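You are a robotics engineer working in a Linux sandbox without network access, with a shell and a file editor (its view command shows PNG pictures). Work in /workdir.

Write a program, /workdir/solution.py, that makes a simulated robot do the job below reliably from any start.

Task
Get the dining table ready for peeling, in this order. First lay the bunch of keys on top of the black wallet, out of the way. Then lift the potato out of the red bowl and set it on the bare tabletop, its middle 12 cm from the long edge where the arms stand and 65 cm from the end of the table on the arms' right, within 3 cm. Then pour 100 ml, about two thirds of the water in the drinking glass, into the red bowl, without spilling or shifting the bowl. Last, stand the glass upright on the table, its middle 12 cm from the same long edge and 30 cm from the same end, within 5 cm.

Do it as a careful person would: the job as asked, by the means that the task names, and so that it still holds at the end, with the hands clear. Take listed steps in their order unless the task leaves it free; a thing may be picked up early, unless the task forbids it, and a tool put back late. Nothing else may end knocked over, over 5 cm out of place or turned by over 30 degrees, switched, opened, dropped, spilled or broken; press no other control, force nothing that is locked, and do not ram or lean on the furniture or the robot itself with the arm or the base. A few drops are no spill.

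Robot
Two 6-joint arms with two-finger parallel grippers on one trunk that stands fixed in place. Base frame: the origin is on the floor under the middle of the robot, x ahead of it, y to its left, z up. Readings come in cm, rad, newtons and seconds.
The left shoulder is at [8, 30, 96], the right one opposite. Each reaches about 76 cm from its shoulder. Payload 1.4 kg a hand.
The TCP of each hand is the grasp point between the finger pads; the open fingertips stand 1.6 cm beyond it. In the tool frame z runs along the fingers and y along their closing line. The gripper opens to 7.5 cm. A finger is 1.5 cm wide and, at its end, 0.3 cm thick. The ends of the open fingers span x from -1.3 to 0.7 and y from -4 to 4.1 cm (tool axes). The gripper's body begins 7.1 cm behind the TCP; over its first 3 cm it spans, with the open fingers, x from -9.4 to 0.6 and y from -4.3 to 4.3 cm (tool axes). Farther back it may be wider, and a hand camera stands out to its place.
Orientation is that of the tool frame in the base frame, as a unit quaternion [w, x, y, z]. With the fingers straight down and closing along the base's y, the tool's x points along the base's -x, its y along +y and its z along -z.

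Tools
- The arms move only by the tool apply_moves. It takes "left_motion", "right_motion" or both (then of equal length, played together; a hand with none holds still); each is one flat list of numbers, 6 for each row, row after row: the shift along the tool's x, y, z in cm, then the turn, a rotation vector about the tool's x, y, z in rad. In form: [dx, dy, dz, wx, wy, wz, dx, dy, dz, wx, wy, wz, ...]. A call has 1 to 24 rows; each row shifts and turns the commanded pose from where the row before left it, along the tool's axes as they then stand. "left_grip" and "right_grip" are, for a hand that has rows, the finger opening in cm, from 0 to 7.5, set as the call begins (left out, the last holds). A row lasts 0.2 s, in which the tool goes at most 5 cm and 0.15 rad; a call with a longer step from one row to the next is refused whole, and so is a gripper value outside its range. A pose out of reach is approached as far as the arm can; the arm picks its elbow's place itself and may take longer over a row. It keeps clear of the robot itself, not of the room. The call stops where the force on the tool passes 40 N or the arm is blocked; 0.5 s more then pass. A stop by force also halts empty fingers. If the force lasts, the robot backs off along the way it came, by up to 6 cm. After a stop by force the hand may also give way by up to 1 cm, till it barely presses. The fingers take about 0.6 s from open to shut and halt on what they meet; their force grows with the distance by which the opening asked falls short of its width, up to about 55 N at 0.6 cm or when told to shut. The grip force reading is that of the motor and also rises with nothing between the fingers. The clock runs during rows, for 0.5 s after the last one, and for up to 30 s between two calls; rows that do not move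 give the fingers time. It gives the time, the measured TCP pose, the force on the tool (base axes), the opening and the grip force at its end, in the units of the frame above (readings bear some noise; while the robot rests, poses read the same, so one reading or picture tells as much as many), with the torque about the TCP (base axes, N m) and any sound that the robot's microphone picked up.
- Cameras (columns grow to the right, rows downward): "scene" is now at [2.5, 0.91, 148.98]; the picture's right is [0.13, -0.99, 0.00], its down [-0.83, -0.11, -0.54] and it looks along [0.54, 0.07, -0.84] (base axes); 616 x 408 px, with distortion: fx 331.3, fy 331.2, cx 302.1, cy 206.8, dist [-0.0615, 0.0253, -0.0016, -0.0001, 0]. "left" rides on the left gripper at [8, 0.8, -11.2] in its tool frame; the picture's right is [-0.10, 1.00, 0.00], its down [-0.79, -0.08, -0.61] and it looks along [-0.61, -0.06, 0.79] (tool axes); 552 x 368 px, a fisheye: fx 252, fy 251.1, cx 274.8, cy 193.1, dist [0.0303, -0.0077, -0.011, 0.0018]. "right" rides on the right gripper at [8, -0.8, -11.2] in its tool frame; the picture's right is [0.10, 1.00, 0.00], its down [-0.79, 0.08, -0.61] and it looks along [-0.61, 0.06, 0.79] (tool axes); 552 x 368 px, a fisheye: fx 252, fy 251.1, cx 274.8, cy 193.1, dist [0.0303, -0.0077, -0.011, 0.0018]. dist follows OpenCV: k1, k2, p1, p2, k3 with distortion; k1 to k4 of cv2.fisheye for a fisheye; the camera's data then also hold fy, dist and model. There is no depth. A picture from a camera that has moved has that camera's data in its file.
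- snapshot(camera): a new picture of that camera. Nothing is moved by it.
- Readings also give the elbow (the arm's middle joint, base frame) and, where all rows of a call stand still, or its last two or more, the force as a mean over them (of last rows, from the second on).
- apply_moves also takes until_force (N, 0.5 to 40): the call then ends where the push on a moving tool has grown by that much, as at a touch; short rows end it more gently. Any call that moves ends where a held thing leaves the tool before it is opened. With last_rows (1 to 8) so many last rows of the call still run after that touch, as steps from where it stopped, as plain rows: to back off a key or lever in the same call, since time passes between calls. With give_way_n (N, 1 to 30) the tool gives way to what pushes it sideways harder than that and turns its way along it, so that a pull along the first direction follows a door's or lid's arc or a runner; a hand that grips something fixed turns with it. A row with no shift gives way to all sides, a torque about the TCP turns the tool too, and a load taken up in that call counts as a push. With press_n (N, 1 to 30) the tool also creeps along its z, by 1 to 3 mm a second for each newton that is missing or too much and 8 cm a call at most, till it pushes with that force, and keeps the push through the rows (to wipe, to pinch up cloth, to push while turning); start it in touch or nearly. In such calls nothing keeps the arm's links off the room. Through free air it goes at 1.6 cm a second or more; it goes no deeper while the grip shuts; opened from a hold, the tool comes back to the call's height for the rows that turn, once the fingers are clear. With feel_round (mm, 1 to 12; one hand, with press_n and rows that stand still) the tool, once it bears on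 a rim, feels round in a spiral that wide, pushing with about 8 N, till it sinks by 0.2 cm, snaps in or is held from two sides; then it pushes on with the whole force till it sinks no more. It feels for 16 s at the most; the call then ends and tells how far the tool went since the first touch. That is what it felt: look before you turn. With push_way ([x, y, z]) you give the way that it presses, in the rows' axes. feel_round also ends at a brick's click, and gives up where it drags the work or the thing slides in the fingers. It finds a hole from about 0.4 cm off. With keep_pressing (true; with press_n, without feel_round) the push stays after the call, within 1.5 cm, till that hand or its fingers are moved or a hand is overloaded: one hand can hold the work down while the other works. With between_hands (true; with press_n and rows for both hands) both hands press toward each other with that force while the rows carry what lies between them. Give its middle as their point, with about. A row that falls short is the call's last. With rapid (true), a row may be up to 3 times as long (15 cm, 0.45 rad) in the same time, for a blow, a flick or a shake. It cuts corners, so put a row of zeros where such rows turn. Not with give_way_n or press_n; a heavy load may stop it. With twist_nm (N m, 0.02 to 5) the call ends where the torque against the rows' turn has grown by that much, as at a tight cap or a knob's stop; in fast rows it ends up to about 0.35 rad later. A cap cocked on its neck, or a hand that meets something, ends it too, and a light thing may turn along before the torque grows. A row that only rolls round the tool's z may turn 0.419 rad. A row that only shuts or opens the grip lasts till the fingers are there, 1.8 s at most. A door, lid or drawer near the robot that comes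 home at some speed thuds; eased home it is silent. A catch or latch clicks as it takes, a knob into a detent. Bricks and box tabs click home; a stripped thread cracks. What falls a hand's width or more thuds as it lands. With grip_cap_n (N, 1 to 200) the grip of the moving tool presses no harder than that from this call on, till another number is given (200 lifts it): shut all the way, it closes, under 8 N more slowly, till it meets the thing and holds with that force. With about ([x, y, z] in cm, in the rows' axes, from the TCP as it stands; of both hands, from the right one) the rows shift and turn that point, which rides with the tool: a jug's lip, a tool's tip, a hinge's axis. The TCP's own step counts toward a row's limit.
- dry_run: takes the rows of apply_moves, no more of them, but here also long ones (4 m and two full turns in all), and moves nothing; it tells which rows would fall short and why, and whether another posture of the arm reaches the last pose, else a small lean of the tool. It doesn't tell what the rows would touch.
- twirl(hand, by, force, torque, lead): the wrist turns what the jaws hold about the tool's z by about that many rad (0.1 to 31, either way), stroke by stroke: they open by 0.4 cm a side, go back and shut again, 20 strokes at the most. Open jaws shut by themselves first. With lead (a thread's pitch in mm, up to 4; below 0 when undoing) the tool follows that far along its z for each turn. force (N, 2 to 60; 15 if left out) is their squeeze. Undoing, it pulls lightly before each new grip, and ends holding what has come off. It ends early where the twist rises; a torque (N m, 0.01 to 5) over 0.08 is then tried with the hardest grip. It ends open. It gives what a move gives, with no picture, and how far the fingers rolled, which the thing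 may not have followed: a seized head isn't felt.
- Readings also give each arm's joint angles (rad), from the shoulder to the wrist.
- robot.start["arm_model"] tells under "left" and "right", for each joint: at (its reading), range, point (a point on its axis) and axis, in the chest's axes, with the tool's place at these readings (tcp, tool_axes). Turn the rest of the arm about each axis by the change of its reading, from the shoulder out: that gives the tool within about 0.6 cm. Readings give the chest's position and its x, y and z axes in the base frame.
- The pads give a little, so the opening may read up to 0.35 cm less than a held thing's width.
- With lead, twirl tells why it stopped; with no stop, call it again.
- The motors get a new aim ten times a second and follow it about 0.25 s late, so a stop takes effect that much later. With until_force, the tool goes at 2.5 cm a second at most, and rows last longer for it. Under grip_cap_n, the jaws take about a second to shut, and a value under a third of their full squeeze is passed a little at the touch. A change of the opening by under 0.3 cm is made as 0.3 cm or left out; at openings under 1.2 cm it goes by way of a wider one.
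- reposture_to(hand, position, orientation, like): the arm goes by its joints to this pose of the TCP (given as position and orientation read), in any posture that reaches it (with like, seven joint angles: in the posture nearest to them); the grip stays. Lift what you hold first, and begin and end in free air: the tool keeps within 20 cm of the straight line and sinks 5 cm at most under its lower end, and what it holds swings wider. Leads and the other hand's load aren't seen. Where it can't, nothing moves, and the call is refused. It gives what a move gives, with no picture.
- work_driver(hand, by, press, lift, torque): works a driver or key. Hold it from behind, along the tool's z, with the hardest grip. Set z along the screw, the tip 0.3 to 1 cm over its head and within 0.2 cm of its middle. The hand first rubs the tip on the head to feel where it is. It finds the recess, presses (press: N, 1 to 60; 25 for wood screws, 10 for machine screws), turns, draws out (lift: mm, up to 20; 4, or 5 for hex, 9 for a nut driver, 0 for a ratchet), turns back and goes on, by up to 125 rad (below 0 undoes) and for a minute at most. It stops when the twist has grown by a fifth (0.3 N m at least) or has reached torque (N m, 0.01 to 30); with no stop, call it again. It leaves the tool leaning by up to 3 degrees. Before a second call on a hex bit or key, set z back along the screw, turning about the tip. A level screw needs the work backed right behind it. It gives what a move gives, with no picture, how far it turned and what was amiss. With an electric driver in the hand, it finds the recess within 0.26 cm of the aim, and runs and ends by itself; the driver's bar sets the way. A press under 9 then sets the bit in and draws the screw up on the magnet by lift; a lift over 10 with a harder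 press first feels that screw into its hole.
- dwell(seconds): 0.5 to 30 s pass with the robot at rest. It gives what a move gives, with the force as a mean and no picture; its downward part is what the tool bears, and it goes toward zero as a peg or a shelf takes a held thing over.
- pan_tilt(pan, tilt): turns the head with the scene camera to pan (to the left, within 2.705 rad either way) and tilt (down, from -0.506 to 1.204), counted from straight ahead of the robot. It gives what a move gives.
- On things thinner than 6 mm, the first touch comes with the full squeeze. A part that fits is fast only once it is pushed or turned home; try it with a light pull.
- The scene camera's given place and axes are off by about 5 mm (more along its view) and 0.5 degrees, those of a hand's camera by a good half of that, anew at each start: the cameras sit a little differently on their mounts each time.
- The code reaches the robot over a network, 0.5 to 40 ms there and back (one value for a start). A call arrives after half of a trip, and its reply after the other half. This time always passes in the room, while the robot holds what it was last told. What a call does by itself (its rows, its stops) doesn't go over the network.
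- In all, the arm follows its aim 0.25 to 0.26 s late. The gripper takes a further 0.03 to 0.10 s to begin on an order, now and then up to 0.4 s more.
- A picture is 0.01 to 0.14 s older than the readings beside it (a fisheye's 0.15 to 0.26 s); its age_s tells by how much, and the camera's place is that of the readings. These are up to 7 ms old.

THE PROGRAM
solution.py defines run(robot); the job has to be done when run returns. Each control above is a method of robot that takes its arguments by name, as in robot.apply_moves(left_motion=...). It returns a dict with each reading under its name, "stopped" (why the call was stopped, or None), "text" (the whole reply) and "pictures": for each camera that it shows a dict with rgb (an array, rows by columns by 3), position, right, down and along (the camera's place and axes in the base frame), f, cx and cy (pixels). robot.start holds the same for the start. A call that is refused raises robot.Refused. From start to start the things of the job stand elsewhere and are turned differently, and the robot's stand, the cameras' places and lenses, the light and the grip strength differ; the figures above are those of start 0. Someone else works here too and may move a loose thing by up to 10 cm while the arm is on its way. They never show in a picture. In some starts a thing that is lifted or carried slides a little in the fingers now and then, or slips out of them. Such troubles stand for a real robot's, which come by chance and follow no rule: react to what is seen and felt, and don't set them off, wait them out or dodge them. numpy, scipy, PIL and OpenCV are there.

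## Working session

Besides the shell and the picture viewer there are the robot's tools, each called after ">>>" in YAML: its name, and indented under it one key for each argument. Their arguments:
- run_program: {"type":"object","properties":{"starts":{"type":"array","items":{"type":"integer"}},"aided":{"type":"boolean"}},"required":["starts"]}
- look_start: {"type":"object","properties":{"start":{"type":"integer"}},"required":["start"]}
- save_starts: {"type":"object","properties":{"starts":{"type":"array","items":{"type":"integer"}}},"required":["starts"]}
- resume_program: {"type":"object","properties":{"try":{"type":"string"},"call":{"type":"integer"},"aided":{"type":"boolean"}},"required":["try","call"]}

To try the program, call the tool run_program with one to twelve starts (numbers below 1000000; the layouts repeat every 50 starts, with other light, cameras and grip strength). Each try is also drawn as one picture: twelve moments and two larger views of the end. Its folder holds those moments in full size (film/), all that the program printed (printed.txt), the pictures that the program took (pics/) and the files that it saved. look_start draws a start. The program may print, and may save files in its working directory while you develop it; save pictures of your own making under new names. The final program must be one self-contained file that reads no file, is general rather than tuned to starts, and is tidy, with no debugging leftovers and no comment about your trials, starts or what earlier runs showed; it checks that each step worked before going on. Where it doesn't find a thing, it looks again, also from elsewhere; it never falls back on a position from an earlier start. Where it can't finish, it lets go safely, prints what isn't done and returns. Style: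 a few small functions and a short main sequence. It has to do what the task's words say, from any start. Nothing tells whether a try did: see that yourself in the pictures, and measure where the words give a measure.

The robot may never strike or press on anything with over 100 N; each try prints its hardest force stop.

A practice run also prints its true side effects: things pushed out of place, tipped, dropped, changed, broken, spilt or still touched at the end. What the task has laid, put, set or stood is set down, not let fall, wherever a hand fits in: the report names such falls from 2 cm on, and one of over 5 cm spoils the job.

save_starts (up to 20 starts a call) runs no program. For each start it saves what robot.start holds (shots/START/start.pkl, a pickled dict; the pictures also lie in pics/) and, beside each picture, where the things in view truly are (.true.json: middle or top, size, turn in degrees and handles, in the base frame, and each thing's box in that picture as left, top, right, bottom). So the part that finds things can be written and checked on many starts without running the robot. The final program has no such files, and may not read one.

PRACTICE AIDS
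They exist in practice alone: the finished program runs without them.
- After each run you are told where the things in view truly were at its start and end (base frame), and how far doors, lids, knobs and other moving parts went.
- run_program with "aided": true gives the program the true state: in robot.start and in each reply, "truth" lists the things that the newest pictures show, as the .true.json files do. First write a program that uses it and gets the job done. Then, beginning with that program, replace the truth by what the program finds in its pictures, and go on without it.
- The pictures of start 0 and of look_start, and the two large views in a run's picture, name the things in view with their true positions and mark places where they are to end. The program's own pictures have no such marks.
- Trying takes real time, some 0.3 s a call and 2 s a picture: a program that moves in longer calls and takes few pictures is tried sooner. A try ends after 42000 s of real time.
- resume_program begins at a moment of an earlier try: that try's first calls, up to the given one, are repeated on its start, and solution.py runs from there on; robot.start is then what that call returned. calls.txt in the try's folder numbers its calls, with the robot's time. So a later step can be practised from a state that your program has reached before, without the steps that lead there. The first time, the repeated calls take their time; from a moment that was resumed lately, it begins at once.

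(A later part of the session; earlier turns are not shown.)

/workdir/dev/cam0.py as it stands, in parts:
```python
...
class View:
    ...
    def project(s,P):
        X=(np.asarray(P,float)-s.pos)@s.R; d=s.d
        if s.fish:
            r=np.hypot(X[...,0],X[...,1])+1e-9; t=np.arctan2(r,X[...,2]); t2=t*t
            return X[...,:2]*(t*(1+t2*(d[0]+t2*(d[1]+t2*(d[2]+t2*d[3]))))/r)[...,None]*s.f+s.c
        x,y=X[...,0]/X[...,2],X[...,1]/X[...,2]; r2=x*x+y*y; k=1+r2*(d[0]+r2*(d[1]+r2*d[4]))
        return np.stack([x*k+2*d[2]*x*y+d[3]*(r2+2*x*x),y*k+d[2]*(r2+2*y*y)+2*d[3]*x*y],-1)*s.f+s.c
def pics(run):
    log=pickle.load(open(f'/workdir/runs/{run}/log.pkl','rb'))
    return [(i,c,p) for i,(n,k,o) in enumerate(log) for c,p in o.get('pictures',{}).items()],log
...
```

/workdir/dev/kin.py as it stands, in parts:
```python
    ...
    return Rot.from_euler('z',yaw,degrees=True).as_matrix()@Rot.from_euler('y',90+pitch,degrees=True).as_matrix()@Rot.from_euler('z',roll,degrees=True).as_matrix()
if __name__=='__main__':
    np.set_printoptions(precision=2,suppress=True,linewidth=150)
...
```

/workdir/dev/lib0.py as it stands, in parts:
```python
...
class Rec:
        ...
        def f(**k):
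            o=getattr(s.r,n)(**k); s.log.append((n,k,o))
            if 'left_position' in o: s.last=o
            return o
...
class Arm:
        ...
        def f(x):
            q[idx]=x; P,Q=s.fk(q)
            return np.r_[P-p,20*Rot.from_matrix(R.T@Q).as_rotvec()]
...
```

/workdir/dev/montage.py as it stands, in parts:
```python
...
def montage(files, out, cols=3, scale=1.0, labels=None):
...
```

>>> run_program:
  starts: [1,2,3,4,5,6,7,8,9,10,12,13]
  aided: true

```text
start 1: the program ran to its end; ended at 64 s after 57 calls; force stops 0; side effects: none; picture: runs/004_start1/film.png
truly, at the start (base frame, cm): bunch of keys middle [65.5, 7.4, 79.3], turned 179.0 degrees; wallet middle [51.3, 37.5, 79.9], turned 40.0 degrees; potato middle [61.0, -13.0, 81.7], turned 180.0 degrees; dining table top [87.0, 10.0, 79.0], turned -180.0 degrees; glass middle [53.1, -31.7, 84.5], turned 25.0 degrees; bowl middle [61.0, -13.0, 82.0], turned -180.0 degrees; charging plug middle [79.8, 30.4, 79.4], turned -108.0 degrees
truly, at the end (base frame, cm): bunch of keys middle [65.5, 7.4, 79.3], turned 179.0 degrees; wallet middle [51.3, 37.5, 79.9], turned 40.0 degrees; potato middle [61.0, -13.0, 81.7], turned 180.0 degrees; dining table top [87.0, 10.0, 79.0], turned -180.0 degrees; glass middle [53.1, -31.7, 84.5], turned 25.0 degrees; bowl middle [61.0, -13.0, 82.0], turned -180.0 degrees

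start 2: the program ran to its end; ended at 62 s after 56 calls; force stops 0; side effects: none; picture: runs/004_start2/film.png
truly, at the start (base frame, cm): bunch of keys middle [67.7, 23.8, 79.3], turned 73.0 degrees; wallet middle [54.6, 31.0, 79.9], turned 49.0 degrees; potato middle [61.0, -13.0, 81.7], turned 180.0 degrees; dining table top [87.0, 10.0, 79.0], turned -180.0 degrees; glass middle [63.7, -35.4, 84.5], turned 107.0 degrees; bowl middle [61.0, -13.0, 82.0], turned -180.0 degrees; charging plug middle [79.8, 30.4, 79.4], turned -108.0 degrees
truly, at the end (base frame, cm): bunch of keys middle [67.7, 23.8, 79.3], turned 73.0 degrees; wallet middle [57.1, 25.3, 79.9], turned 50.0 degrees; potato middle [61.0, -13.0, 81.7], turned 180.0 degrees; dining table top [87.0, 10.0, 79.0], turned -180.0 degrees; glass middle [63.7, -35.4, 84.5], turned 107.0 degrees; bowl middle [61.0, -13.0, 82.0], turned -180.0 degrees

start 3: the program ran to its end; ended at 64 s after 57 calls; force stops 0; side effects: none; picture: runs/004_start3/film.png
truly, at the start (base frame, cm): bunch of keys middle [67.5, 13.4, 79.3], turned -12.0 degrees; wallet middle [64.9, 35.5, 79.9], turned -107.0 degrees; potato middle [61.0, -18.0, 81.7], turned 180.0 degrees; dining table top [87.0, 5.0, 79.0], turned -180.0 degrees; glass middle [62.7, -44.4, 84.5], turned -46.0 degrees; bowl middle [61.0, -18.0, 82.0], turned -180.0 degrees; charging plug middle [79.8, 25.4, 79.4], turned -108.0 degrees
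truly, at the end (base frame, cm): bunch of keys middle [67.5, 13.4, 79.3], turned -12.0 degrees; wallet middle [64.9, 35.5, 79.9], turned -107.0 degrees; potato middle [61.0, -18.0, 81.7], turned 180.0 degrees; dining table top [87.0, 5.0, 79.0], turned -180.0 degrees; glass middle [62.7, -44.4, 84.5], turned -46.0 degrees; bowl middle [61.0, -18.0, 82.0], turned -180.0 degrees
truly, parts that move: remote power button slides from 0 (shut) to 2 (open) mm: -0 at the start, -0 to -0 on the way, -0 at the end

start 4: the program ran to its end; ended at 62 s after 56 calls; force stops 0; side effects: none; picture: runs/004_start4/film.png
truly, at the start (base frame, cm): bunch of keys middle [49.0, 6.7, 79.3], turned 179.0 degrees; wallet middle [56.0, 26.7, 79.9], turned 17.0 degrees; potato middle [61.0, -18.0, 81.7], turned 180.0 degrees; dining table top [87.0, 5.0, 79.0], turned -180.0 degrees; glass middle [53.8, -43.0, 84.5], turned -154.0 degrees; bowl middle [61.0, -18.0, 82.0], turned -180.0 degrees; charging plug middle [79.8, 25.4, 79.4], turned -108.0 degrees
truly, at the end (base frame, cm): bunch of keys middle [49.0, 6.7, 79.3], turned 179.0 degrees; wallet middle [56.0, 26.7, 79.9], turned 17.0 degrees; potato middle [61.0, -18.0, 81.7], turned 180.0 degrees; dining table top [87.0, 5.0, 79.0], turned -180.0 degrees; glass middle [53.8, -43.0, 84.5], turned -154.0 degrees; bowl middle [61.0, -18.0, 82.0], turned -180.0 degrees

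start 5: the program ran to its end; ended at 65 s after 57 calls; force stops 0; side effects: none; picture: runs/004_start5/film.png
truly, at the start (base frame, cm): bunch of keys middle [66.0, 9.8, 79.3], turned -77.0 degrees; wallet middle [53.2, 14.8, 79.9], turned -107.0 degrees; potato middle [61.0, -18.0, 81.7], turned 180.0 degrees; dining table top [87.0, 5.0, 79.0], turned -180.0 degrees; glass middle [57.0, -40.4, 84.5], turned 1.0 degrees; bowl middle [61.0, -18.0, 82.0], turned -180.0 degrees; charging plug middle [79.8, 25.4, 79.4], turned -108.0 degrees
truly, at the end (base frame, cm): bunch of keys middle [63.2, 18.1, 79.3], turned -63.0 degrees; wallet middle [53.2, 14.8, 79.9], turned -107.0 degrees; potato middle [61.0, -18.0, 81.7], turned 180.0 degrees; dining table top [87.0, 5.0, 79.0], turned -180.0 degrees; glass middle [57.0, -40.4, 84.5], turned 1.0 degrees; bowl middle [61.0, -18.0, 82.0], turned -180.0 degrees

start 6: the program ran to its end; ended at 67 s after 57 calls; force stops 0; side effects: none; picture: runs/004_start6/film.png
truly, at the start (base frame, cm): bunch of keys middle [66.3, 0.8, 79.3], turned 48.0 degrees; wallet middle [55.9, 29.2, 79.9], turned -180.0 degrees; potato middle [61.0, -23.0, 81.7], turned 180.0 degrees; dining table top [87.0, 0.0, 79.0], turned -180.0 degrees; glass middle [55.9, -53.3, 84.5], turned -144.0 degrees; bowl middle [61.0, -23.0, 82.0], turned -180.0 degrees; charging plug middle [79.8, 20.4, 79.4], turned -108.0 degrees
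truly, at the end (base frame, cm): bunch of keys middle [66.7, 0.8, 79.3], turned 55.0 degrees; wallet middle [55.9, 29.2, 79.9], turned -180.0 degrees; potato middle [61.0, -23.0, 81.7], turned 180.0 degrees; dining table top [87.0, 0.0, 79.0], turned -180.0 degrees; glass middle [55.9, -53.3, 84.5], turned -144.0 degrees; bowl middle [61.0, -23.0, 82.0], turned -180.0 degrees

start 7: the program ran to its end; ended at 64 s after 57 calls; force stops 0; side effects: none; picture: runs/004_start7/film.png
truly, at the start (base frame, cm): bunch of keys middle [51.8, 5.6, 79.3], turned -17.0 degrees; wallet middle [53.4, 24.4, 79.9], turned 139.0 degrees; potato middle [61.0, -18.0, 81.7], turned 180.0 degrees; dining table top [87.0, 5.0, 79.0], turned -180.0 degrees; glass middle [60.4, -51.1, 84.5], turned 86.0 degrees; bowl middle [61.0, -18.0, 82.0], turned -180.0 degrees; charging plug middle [79.8, 25.4, 79.4], turned -108.0 degrees
truly, at the end (base frame, cm): bunch of keys middle [51.8, 5.6, 79.3], turned -17.0 degrees; wallet middle [53.4, 24.4, 79.9], turned 139.0 degrees; potato middle [61.0, -18.0, 81.7], turned 180.0 degrees; dining table top [87.0, 5.0, 79.0], turned -180.0 degrees; glass middle [60.4, -51.1, 84.5], turned 86.0 degrees; bowl middle [61.0, -18.0, 82.0], turned -180.0 degrees

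start 8: the program ran to its end; ended at 65 s after 57 calls; force stops 0; side effects: none; picture: runs/004_start8/film.png
truly, at the start (base frame, cm): bunch of keys middle [55.9, -3.7, 79.3], turned 180.0 degrees; wallet middle [57.2, 33.2, 79.9], turned 122.0 degrees; potato middle [66.0, -23.0, 81.7], turned 180.0 degrees; dining table top [92.0, 0.0, 79.0], turned -180.0 degrees; glass middle [58.6, -40.4, 84.5], turned 177.0 degrees; bowl middle [66.0, -23.0, 82.0], turned -180.0 degrees
truly, at the end (base frame, cm): bunch of keys middle [55.9, -3.7, 79.3], turned 180.0 degrees; wallet middle [57.2, 33.2, 79.9], turned 122.0 degrees; potato middle [66.0, -23.0, 81.7], turned 180.0 degrees; dining table top [92.0, 0.0, 79.0], turned -180.0 degrees; glass middle [58.6, -40.4, 84.5], turned 177.0 degrees; bowl middle [66.0, -23.0, 82.0], turned -180.0 degrees

start 9: the program ran to its end; ended at 62 s after 56 calls; force stops 0; side effects: none; picture: runs/004_start9/film.png
truly, at the start (base frame, cm): bunch of keys middle [62.6, 18.4, 79.3], turned 169.0 degrees; wallet middle [56.4, 31.8, 79.9], turned 29.0 degrees; potato middle [61.0, -13.0, 81.7], turned 180.0 degrees; dining table top [87.0, 10.0, 79.0], turned -180.0 degrees; glass middle [72.3, -38.8, 84.5], turned -28.0 degrees; bowl middle [61.0, -13.0, 82.0], turned -180.0 degrees; charging plug middle [79.8, 30.4, 79.4], turned -108.0 degrees
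truly, at the end (base frame, cm): bunch of keys middle [62.6, 18.4, 79.3], turned 169.0 degrees; wallet middle [56.4, 31.8, 79.9], turned 29.0 degrees; potato middle [61.0, -13.0, 81.7], turned 180.0 degrees; dining table top [87.0, 10.0, 79.0], turned -180.0 degrees; glass middle [72.3, -38.8, 84.5], turned -28.0 degrees; bowl middle [61.0, -13.0, 82.0], turned -180.0 degrees

start 10: the program ran to its end; ended at 62 s after 56 calls; force stops 0; side effects: none; picture: runs/004_start10/film.png
truly, at the start (base frame, cm): bunch of keys middle [48.9, 10.3, 79.3], turned 13.0 degrees; wallet middle [64.0, 34.7, 79.9], turned 125.0 degrees; potato middle [61.0, -13.0, 81.7], turned 180.0 degrees; dining table top [87.0, 10.0, 79.0], turned -180.0 degrees; glass middle [66.2, -30.0, 84.5], turned -116.0 degrees; bowl middle [61.0, -13.0, 82.0], turned -180.0 degrees; charging plug middle [79.8, 30.4, 79.4], turned -108.0 degrees
truly, at the end (base frame, cm): bunch of keys middle [48.9, 10.3, 79.3], turned 13.0 degrees; wallet middle [64.0, 34.7, 79.9], turned 125.0 degrees; potato middle [61.0, -13.0, 81.7], turned 180.0 degrees; dining table top [87.0, 10.0, 79.0], turned -180.0 degrees; glass middle [66.2, -30.0, 84.5], turned -116.0 degrees; bowl middle [61.0, -13.0, 82.0], turned -180.0 degrees

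start 12: the program ran to its end; ended at 63 s after 56 calls; force stops 0; side effects: none; picture: runs/004_start12/film.png
truly, at the start (base frame, cm): bunch of keys middle [58.8, 16.9, 79.3], turned -148.0 degrees; wallet middle [71.1, 28.3, 79.9], turned 84.0 degrees; potato middle [66.0, -18.0, 81.7], turned 180.0 degrees; dining table top [92.0, 5.0, 79.0], turned -180.0 degrees; glass middle [74.3, -34.9, 84.5], turned 173.0 degrees; bowl middle [66.0, -18.0, 82.0], turned -180.0 degrees
truly, at the end (base frame, cm): bunch of keys middle [58.8, 16.9, 79.3], turned -148.0 degrees; wallet middle [71.1, 28.3, 79.9], turned 84.0 degrees; potato middle [66.0, -18.0, 81.7], turned 180.0 degrees; dining table top [92.0, 5.0, 79.0], turned -180.0 degrees; glass middle [74.3, -34.9, 84.5], turned 173.0 degrees; bowl middle [66.0, -18.0, 82.0], turned -180.0 degrees

start 13: the program ran to its end; ended at 62 s after 56 calls; force stops 0; side effects: none; picture: runs/004_start13/film.png
truly, at the start (base frame, cm): bunch of keys middle [63.9, 13.4, 79.3], turned -101.0 degrees; wallet middle [60.5, 28.3, 79.9], turned -76.0 degrees; potato middle [61.0, -18.0, 81.7], turned 180.0 degrees; dining table top [87.0, 5.0, 79.0], turned -180.0 degrees; glass middle [50.8, -46.6, 84.5], turned 167.0 degrees; bowl middle [61.0, -18.0, 82.0], turned -180.0 degrees; charging plug middle [79.8, 25.4, 79.4], turned -108.0 degrees
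truly, at the end (base frame, cm): bunch of keys middle [63.9, 13.4, 79.3], turned -101.0 degrees; wallet middle [60.5, 28.3, 79.9], turned -76.0 degrees; potato middle [61.0, -18.0, 81.7], turned 180.0 degrees; dining table top [87.0, 5.0, 79.0], turned -180.0 degrees; glass middle [50.8, -46.6, 84.5], turned 167.0 degrees; bowl middle [61.0, -18.0, 82.0], turned -180.0 degrees
```

```bash
cd /workdir/dev; cat > a2.py <<'E'
from cam0 import *; from montage import montage
P,log=pics('004_start6')
print([(k,i,c) for k,(i,c,p) in enumerate(P)])
montage([p['rgb'][...,::-1] for i,c,p in P[3:]],'../pics/m1.png',4,.78)
E
python3 a2.py; cat ../runs/004_start*/printed.txt
```

```text
[(0, 0, 'scene'), (1, 0, 'right'), (2, 0, 'left'), (3, 4, 'scene'), (4, 6, 'scene'), (5, 8, 'scene'), (6, 10, 'scene'), (7, 14, 'left'), (8, 17, 'left'), (9, 20, 'left'), (10, 21, 'scene'), (11, 25, 'left'), (12, 31, 'right'), (13, 34, 'right'), (14, 38, 'right'), (15, 41, 'right'), (16, 44, 'right'), (17, 45, 'scene'), (18, 47, 'scene'), (19, 50, 'right'), (20, 53, 'right'), (21, 56, 'right'), (22, 57, 'scene')]
```

View /workdir/pics/m1.png

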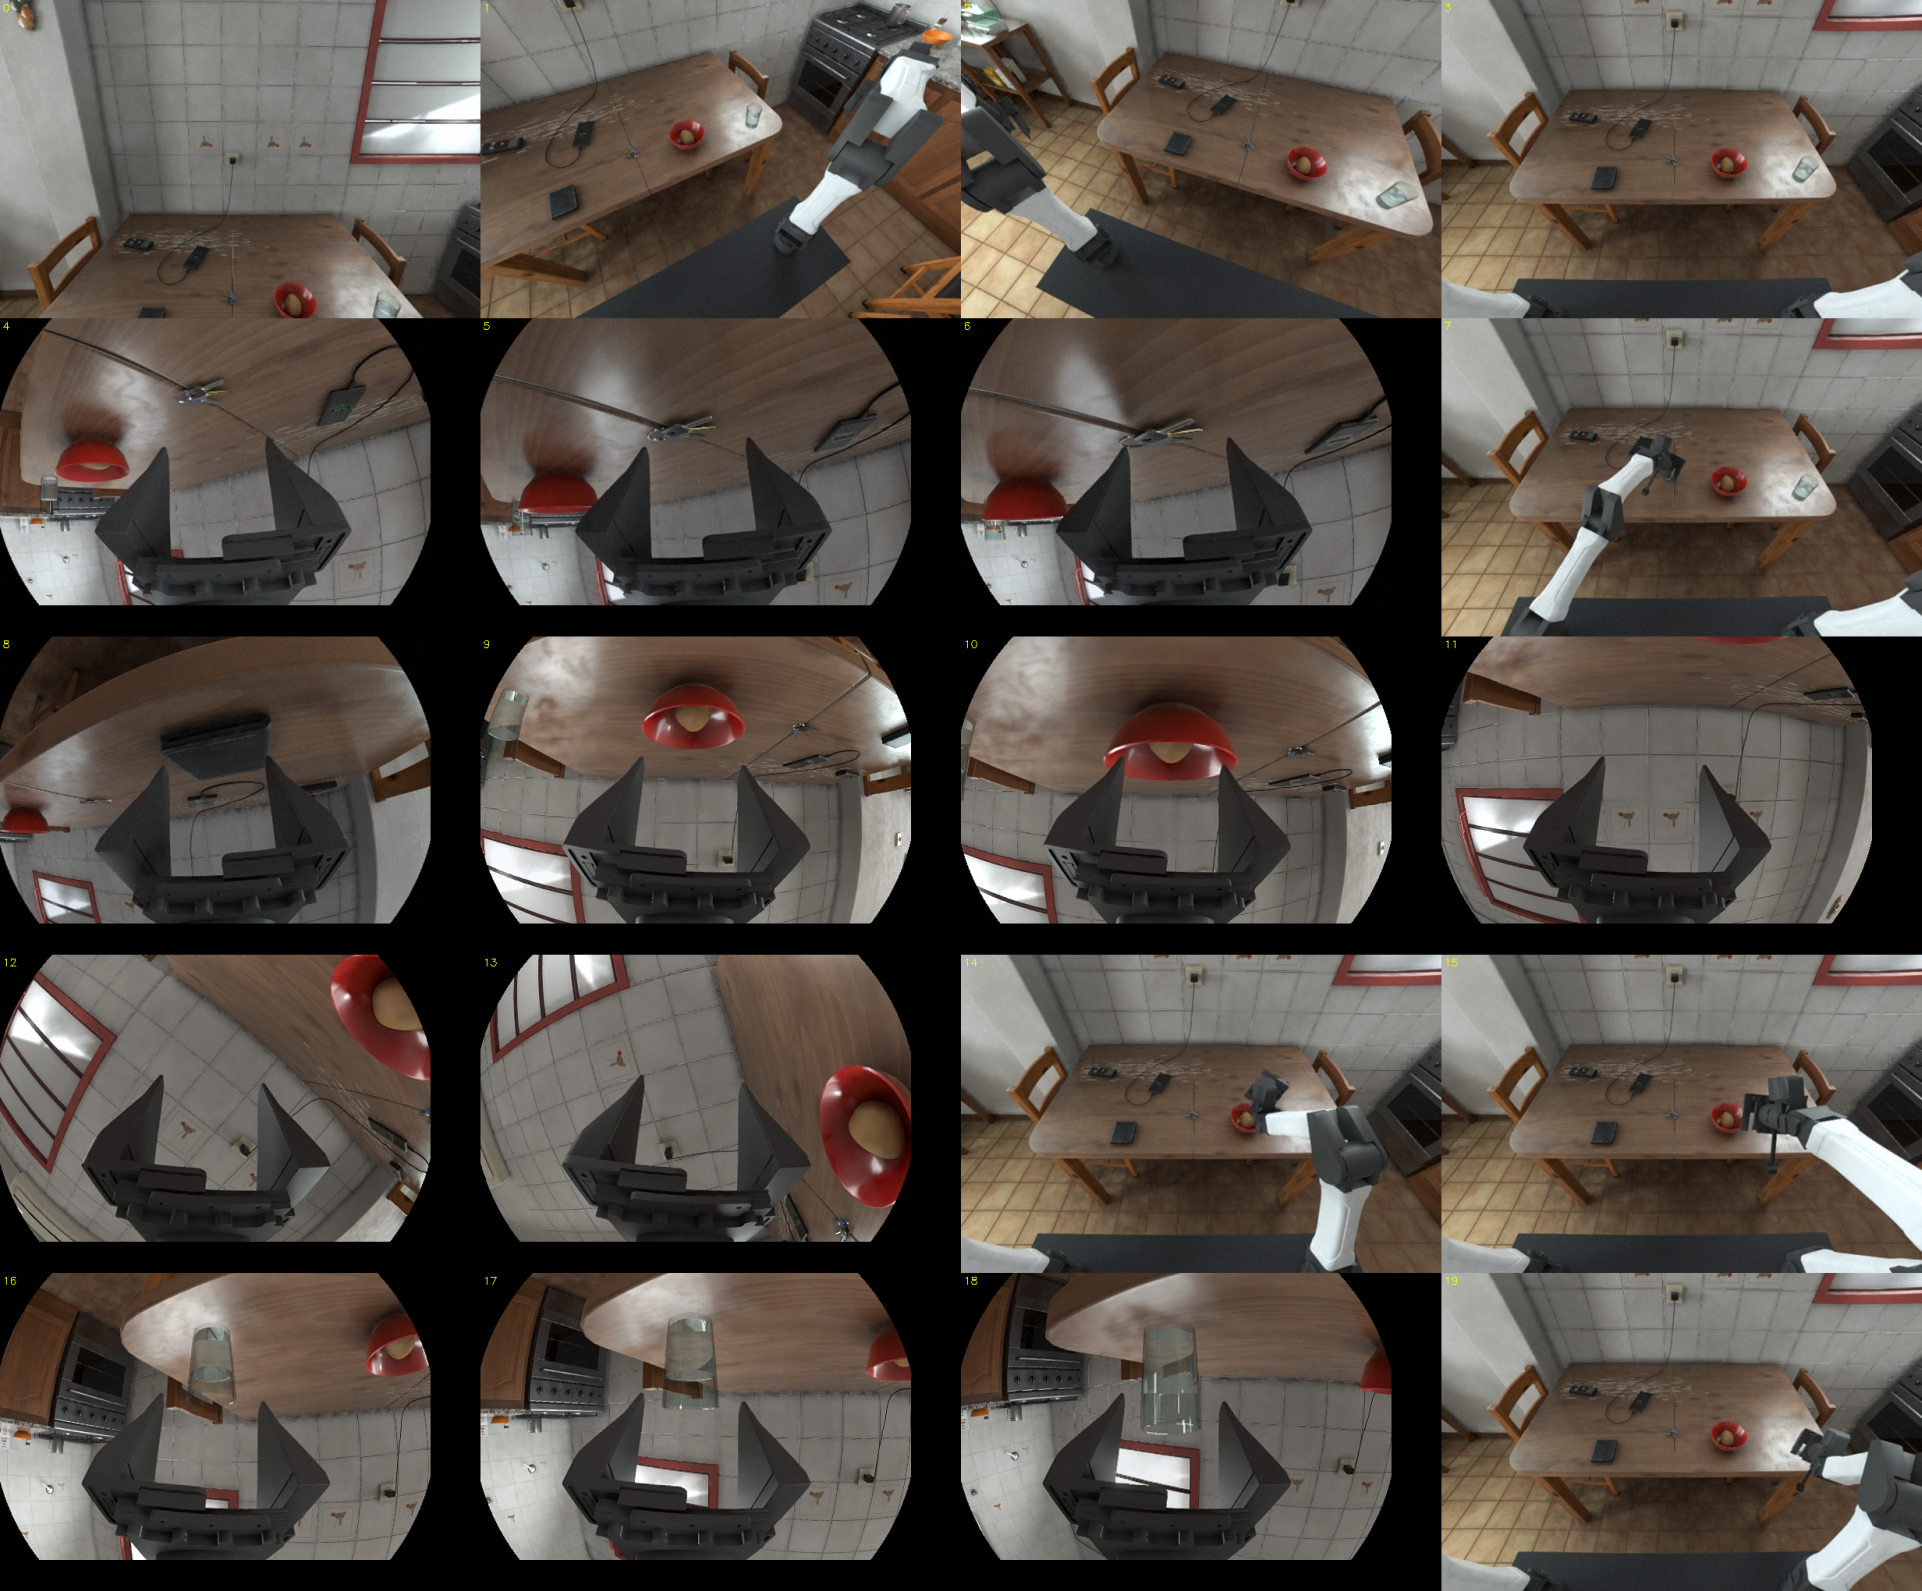

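```bash
cd /workdir/dev; cat > man.py <<'E'
from cam0 import *
from scipy import ndimage as ndi
import time
def rays(v,uv):
    K=np.array([[v.f[0],0,v.c[0]],[0,v.f[1],v.c[1]],[0,0,1]])
    uv=np.asarray(uv,float)
    if v.fish:
        m=(uv-v.c)/v.f; r=np.linalg.norm(m,axis=-1)+1e-9
        t=np.linspace(0,1.6,400); d=v.d; t=np.interp(r,t*(1+t**2*(d[0]+t**2*(d[1]+t**2*(d[2]+t**2*d[3])))),t)
        X=np.concatenate([m*(np.sin(t)/r)[...,None],np.cos(t)[...,None]],-1)
    else:
        m=cv2.undistortPoints(uv.reshape(-1,1,2),K,v.d).reshape(uv.shape)
        X=np.concatenate([m,np.ones_like(m[...,:1])],-1); X/=np.linalg.norm(X,axis=-1,keepdims=True)
    return X@v.R.T
def free_mask(v):
    m=np.ones(v.rgb.shape[:2],np.uint8)
    if v.fish:
        y,x=np.indices(m.shape); m[np.hypot(x-v.c[0],y-v.c[1])>262]=0
        cv2.fillPoly(m,[np.array([(205,148),(225,148),(228,270),(322,270),(325,148),(355,148),(455,250),(455,300),(400,368),(150,368),(105,265)])],0)
    m[:3]=m[-3:]=0; m[:,:3]=m[:,-3:]=0
    return m>0
def edgels(v):
    g=np.log(v.rgb.astype(np.float32).mean(2)+20)
    gy,gx=np.gradient(cv2.GaussianBlur(g,(0,0),1.1)); mag=np.hypot(gx,gy)
    ok=free_mask(v); thr=np.percentile(mag[ok],65)
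    y,x=np.nonzero(ok&(mag>thr)); m=mag[y,x]; n=np.c_[gx[y,x],gy[y,x]]/m[:,None]
    a,b=[ndi.map_coordinates(mag,[y+s*n[:,1],x+s*n[:,0]],order=1) for s in (-1,1)]
    k=(m>a)&(m>b); uv=(np.c_[x,y]+n*(.5*(a-b)/(a+b-2*m-1e-9))[:,None])[k]; n=n[k]
    d=rays(v,uv); N=np.cross(d,rays(v,uv+n[:,::-1]*[1,-1])); N/=np.linalg.norm(N,axis=1,keepdims=True)
    return d,N,np.minimum(m[k]/thr,3),uv
def level(v,span=9,dbg=False):
    d,N,w,uv=edgels(v); R=np.eye(3)
    for step,n,tol in ((1,span,.3),(.3,4,.2),(.08,4,.2)):
        g=np.radians(step)*np.arange(-n,n+1); tot=0; D=d@R.T; M=N@R.T; tabs=[]
        binw=np.radians(max(.12,step*.3)); nb=int(2*np.pi/binw)+200
        for a in range(3):
            b,c=(a+1)%3,(a+2)%3
            s2=1-D[:,a]**2
            k=(np.abs(M[:,a])<tol*np.sqrt(s2))&(s2>.1); E=D[k]; s2=s2[k]
            phi=np.arctan2(E[:,c],E[:,b]); pol=(M[k,c]*E[:,b]-M[k,b]*E[:,c])>0
            base=(phi+np.pi)/binw+100+pol*nb; jb=-E[:,a]*E[:,b]/s2/binw; jc=-E[:,a]*E[:,c]/s2/binw
            S=np.zeros((len(g),len(g)))
            for i,u in enumerate(g):
                for j,t in enumerate(g):
                    x=np.clip(base+u*jb+t*jc,0,2*nb-2); x0=x.astype(int); fr=x-x0
                    h=np.bincount(x0,w[k]*(1-fr),2*nb)+np.bincount(x0+1,w[k]*fr,2*nb)
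                    h=ndi.gaussian_filter1d(h,1)-ndi.uniform_filter1d(h,15)
                    S[i,j]=h@h
            S=np.sqrt(S); tabs.append(S)
            tot=tot+np.moveaxis(S[None],[0,1,2],[a,b,c])
        if dbg and step==1: first=tabs
        R=Rot.from_rotvec(g[list(np.unravel_index(tot.argmax(),tot.shape))]).as_matrix()@R
    return (R,first) if dbg else R
if __name__=='__main__':
    import sys
    for run in sys.argv[1:]:
        P,log=pics(run); print(run)
        for k,(i,c,p) in enumerate(P):
            t=time.time(); R=level(View(p)); print('  ',k,c,np.degrees(Rot.from_matrix(R).as_rotvec()),round(time.time()-t,2))
E
python3 man.py 004_start6 004_start1 004_start3
```

```text
004_start6
   0 scene [-0.52  0.2  -0.29] 0.25
   1 right [-0.57  1.45 -6.31] 0.19
   2 left [-2.48  3.57 -8.  ] 0.19
   3 scene [-0.3   0.3  -0.52] 0.26
   4 scene [-0.3   0.14 -0.3 ] 0.27
   5 scene [-0.3   0.16 -0.22] 0.27
   6 scene [-0.3  0.2 -0.3] 0.27
   7 left [ 5.92  2.26 -7.16] 0.18
   8 left [ 5.98  2.3  -7.1 ] 0.18
   9 left [ 6.01  3.06 -6.73] 0.17
   10 scene [-0.22  0.22 -0.22] 0.26
   11 left [ 4.47  4.18 -6.93] 0.18
   12 right [ 3.61  2.15 -4.71] 0.17
   13 right [ 4.53  1.19 -7.36] 0.17
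   14 right [ 5.43  2.12 -3.39] 0.18
   15 right [ 5.1   0.37 -2.65] 0.19
   16 right [ 5.   -0.4  -1.36] 0.18
   17 scene [-0.3  0.3 -0.3] 0.26
   18 scene [-0.3  0.3 -0.3] 0.26
   19 right [ 4.47  0.24 -5.05] 0.19
   20 right [ 5.46 -0.43 -3.55] 0.18
   21 right [ 5.85 -0.39 -4.06] 0.19
   22 scene [-0.3  0.3 -0.3] 0.26
004_start1
   0 scene [ 0.06 -0.46  0.14] 0.28
   1 right [ 1.85 -4.16 -2.77] 0.2
   2 left [-1.79  0.3  -1.99] 0.19
   3 scene [-0.22 -0.46 -0.22] 0.29
   4 scene [-0.38 -0.22  0.  ] 0.31
   5 scene [ 0.16 -0.44  0.16] 0.28
   6 scene [ 0.   -0.52  0.16] 0.3
   7 left [ 1.15  0.44 -2.52] 0.17
   8 left [ 1.02  0.88 -2.47] 0.18
   9 left [ 1.1   0.79 -2.53] 0.18
   10 scene [ 0.   -0.36  0.16] 0.29
   11 left [ 0.16  1.08 -2.84] 0.18
   12 right [ 3.58 -3.69 -1.4 ] 0.18
   13 right [ 2.31 -5.07 -5.87] 0.18
   14 right [ 3.28 -3.4   0.32] 0.18
   15 right [ 3.6 -4.1  0.5] 0.2
   16 right [ 3.47 -4.44  0.87] 0.19
   17 scene [ 0.   -0.52  0.16] 0.28
   18 scene [ 0.   -0.52  0.16] 0.28
   19 right [ 2.92 -4.16 -0.96] 0.18
   20 right [ 2.62 -4.15 -0.56] 0.18
   21 right [ 2.49 -3.98 -0.26] 0.18
   22 scene [ 0.   -0.44  0.16] 0.29
004_start3
   0 scene [-0.    0.24 -0.3 ] 0.28
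   1 right [ 2.15  3.79 -2.61] 0.19
   2 left [ 0.3  -2.22 -0.01] 0.19
   3 scene [ 0.09  0.32 -0.44] 0.27
   4 scene [-0.06  0.32 -0.38] 0.29
   5 scene [-0.3   0.14 -0.38] 0.28
   6 scene [ 0.   -0.16 -0.3 ] 0.28
   7 left [ 0.08 -1.48 -0.  ] 0.18
   8 left [ 0.31 -1.38 -0.32] 0.17
   9 left [ 0.3  -1.48 -0.22] 0.17
   10 scene [-0.08  0.16 -0.3 ] 0.3
   11 left [-1.13 -1.97  2.42] 0.19
   12 right [ 1.3   4.46 -1.21] 0.17
   13 right [ 2.47  3.46 -3.74] 0.18
   14 right [1.69 4.61 0.36] 0.17
   15 right [0.71 3.84 0.61] 0.19
   16 right [-0.08  3.6   1.16] 0.18
   17 scene [-0.08  0.08 -0.3 ] 0.26
   18 scene [ 0.   -0.16 -0.3 ] 0.26
   19 right [ 3.47  3.68 -0.9 ] 0.2
   20 right [ 3.48  3.56 -0.22] 0.19
   21 right [ 3.55  3.67 -0.01] 0.2
   22 scene [ 0.   -0.16 -0.3 ] 0.27
```

```bash
cd /workdir/dev; cat > a3.py <<'E'
from man import *; from montage import montage
def ortho(v,G):
    uv=v.project(G).astype(np.float32); return cv2.remap(v.rgb[...,::-1].copy(),uv[...,0],uv[...,1],cv2.INTER_CUBIC)
P,log=pics('003_start0'); v=View(P[3][2]); v.R=level(v)@v.R
def hit(v,uv,ax,val):
    d=rays(v,np.array([uv]))[0]; return v.pos+d*(val-v.pos[ax])/d[ax]
S=lambda x,y:((x+.5)/3-.5,(y+.5)/3-.5)
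print('wall foot',hit(v,S(1590,632),2,0),'near top',hit(v,S(1000,757),2,79),'near low',hit(v,S(1000,785),0,50.7),'far',hit(v,S(1000,268),2,79),'seam',hit(v,S(800,540),2,79),'right',hit(v,S(1440,490),2,79),'left',hit(v,S(150,520),2,79))
P,log=pics('004_start3'); ims=[]
z,y=np.mgrid[190:50:-.33,130:-170:-.33]
for k in (3,6,12,14,16,19):
    v=View(P[k][2]); R=level(v); v.R=R@v.R
    if v.fish:
        t=np.array(log[P[k][0]-1][2]['right_position']); v.pos=t+R@(v.pos-t)
    im=ortho(v,np.stack([0*y+130,y,z],-1)); im[::60,::3]=(0,255,0); im[::3,::60]=(0,255,0); ims.append(im)
montage(ims,'../pics/m1.png',2)
E
python3 a3.py
```

```text
wall foot [ 134.97 -141.82    0.  ] near top [51.32 -8.37 79.  ] near low [50.7  -8.6  75.53] far [134.05 -13.52  79.  ] seam [78.04 10.69 79.  ] right [ 86.72 -59.67  79.  ] left [80.85 81.31 79.  ]
```

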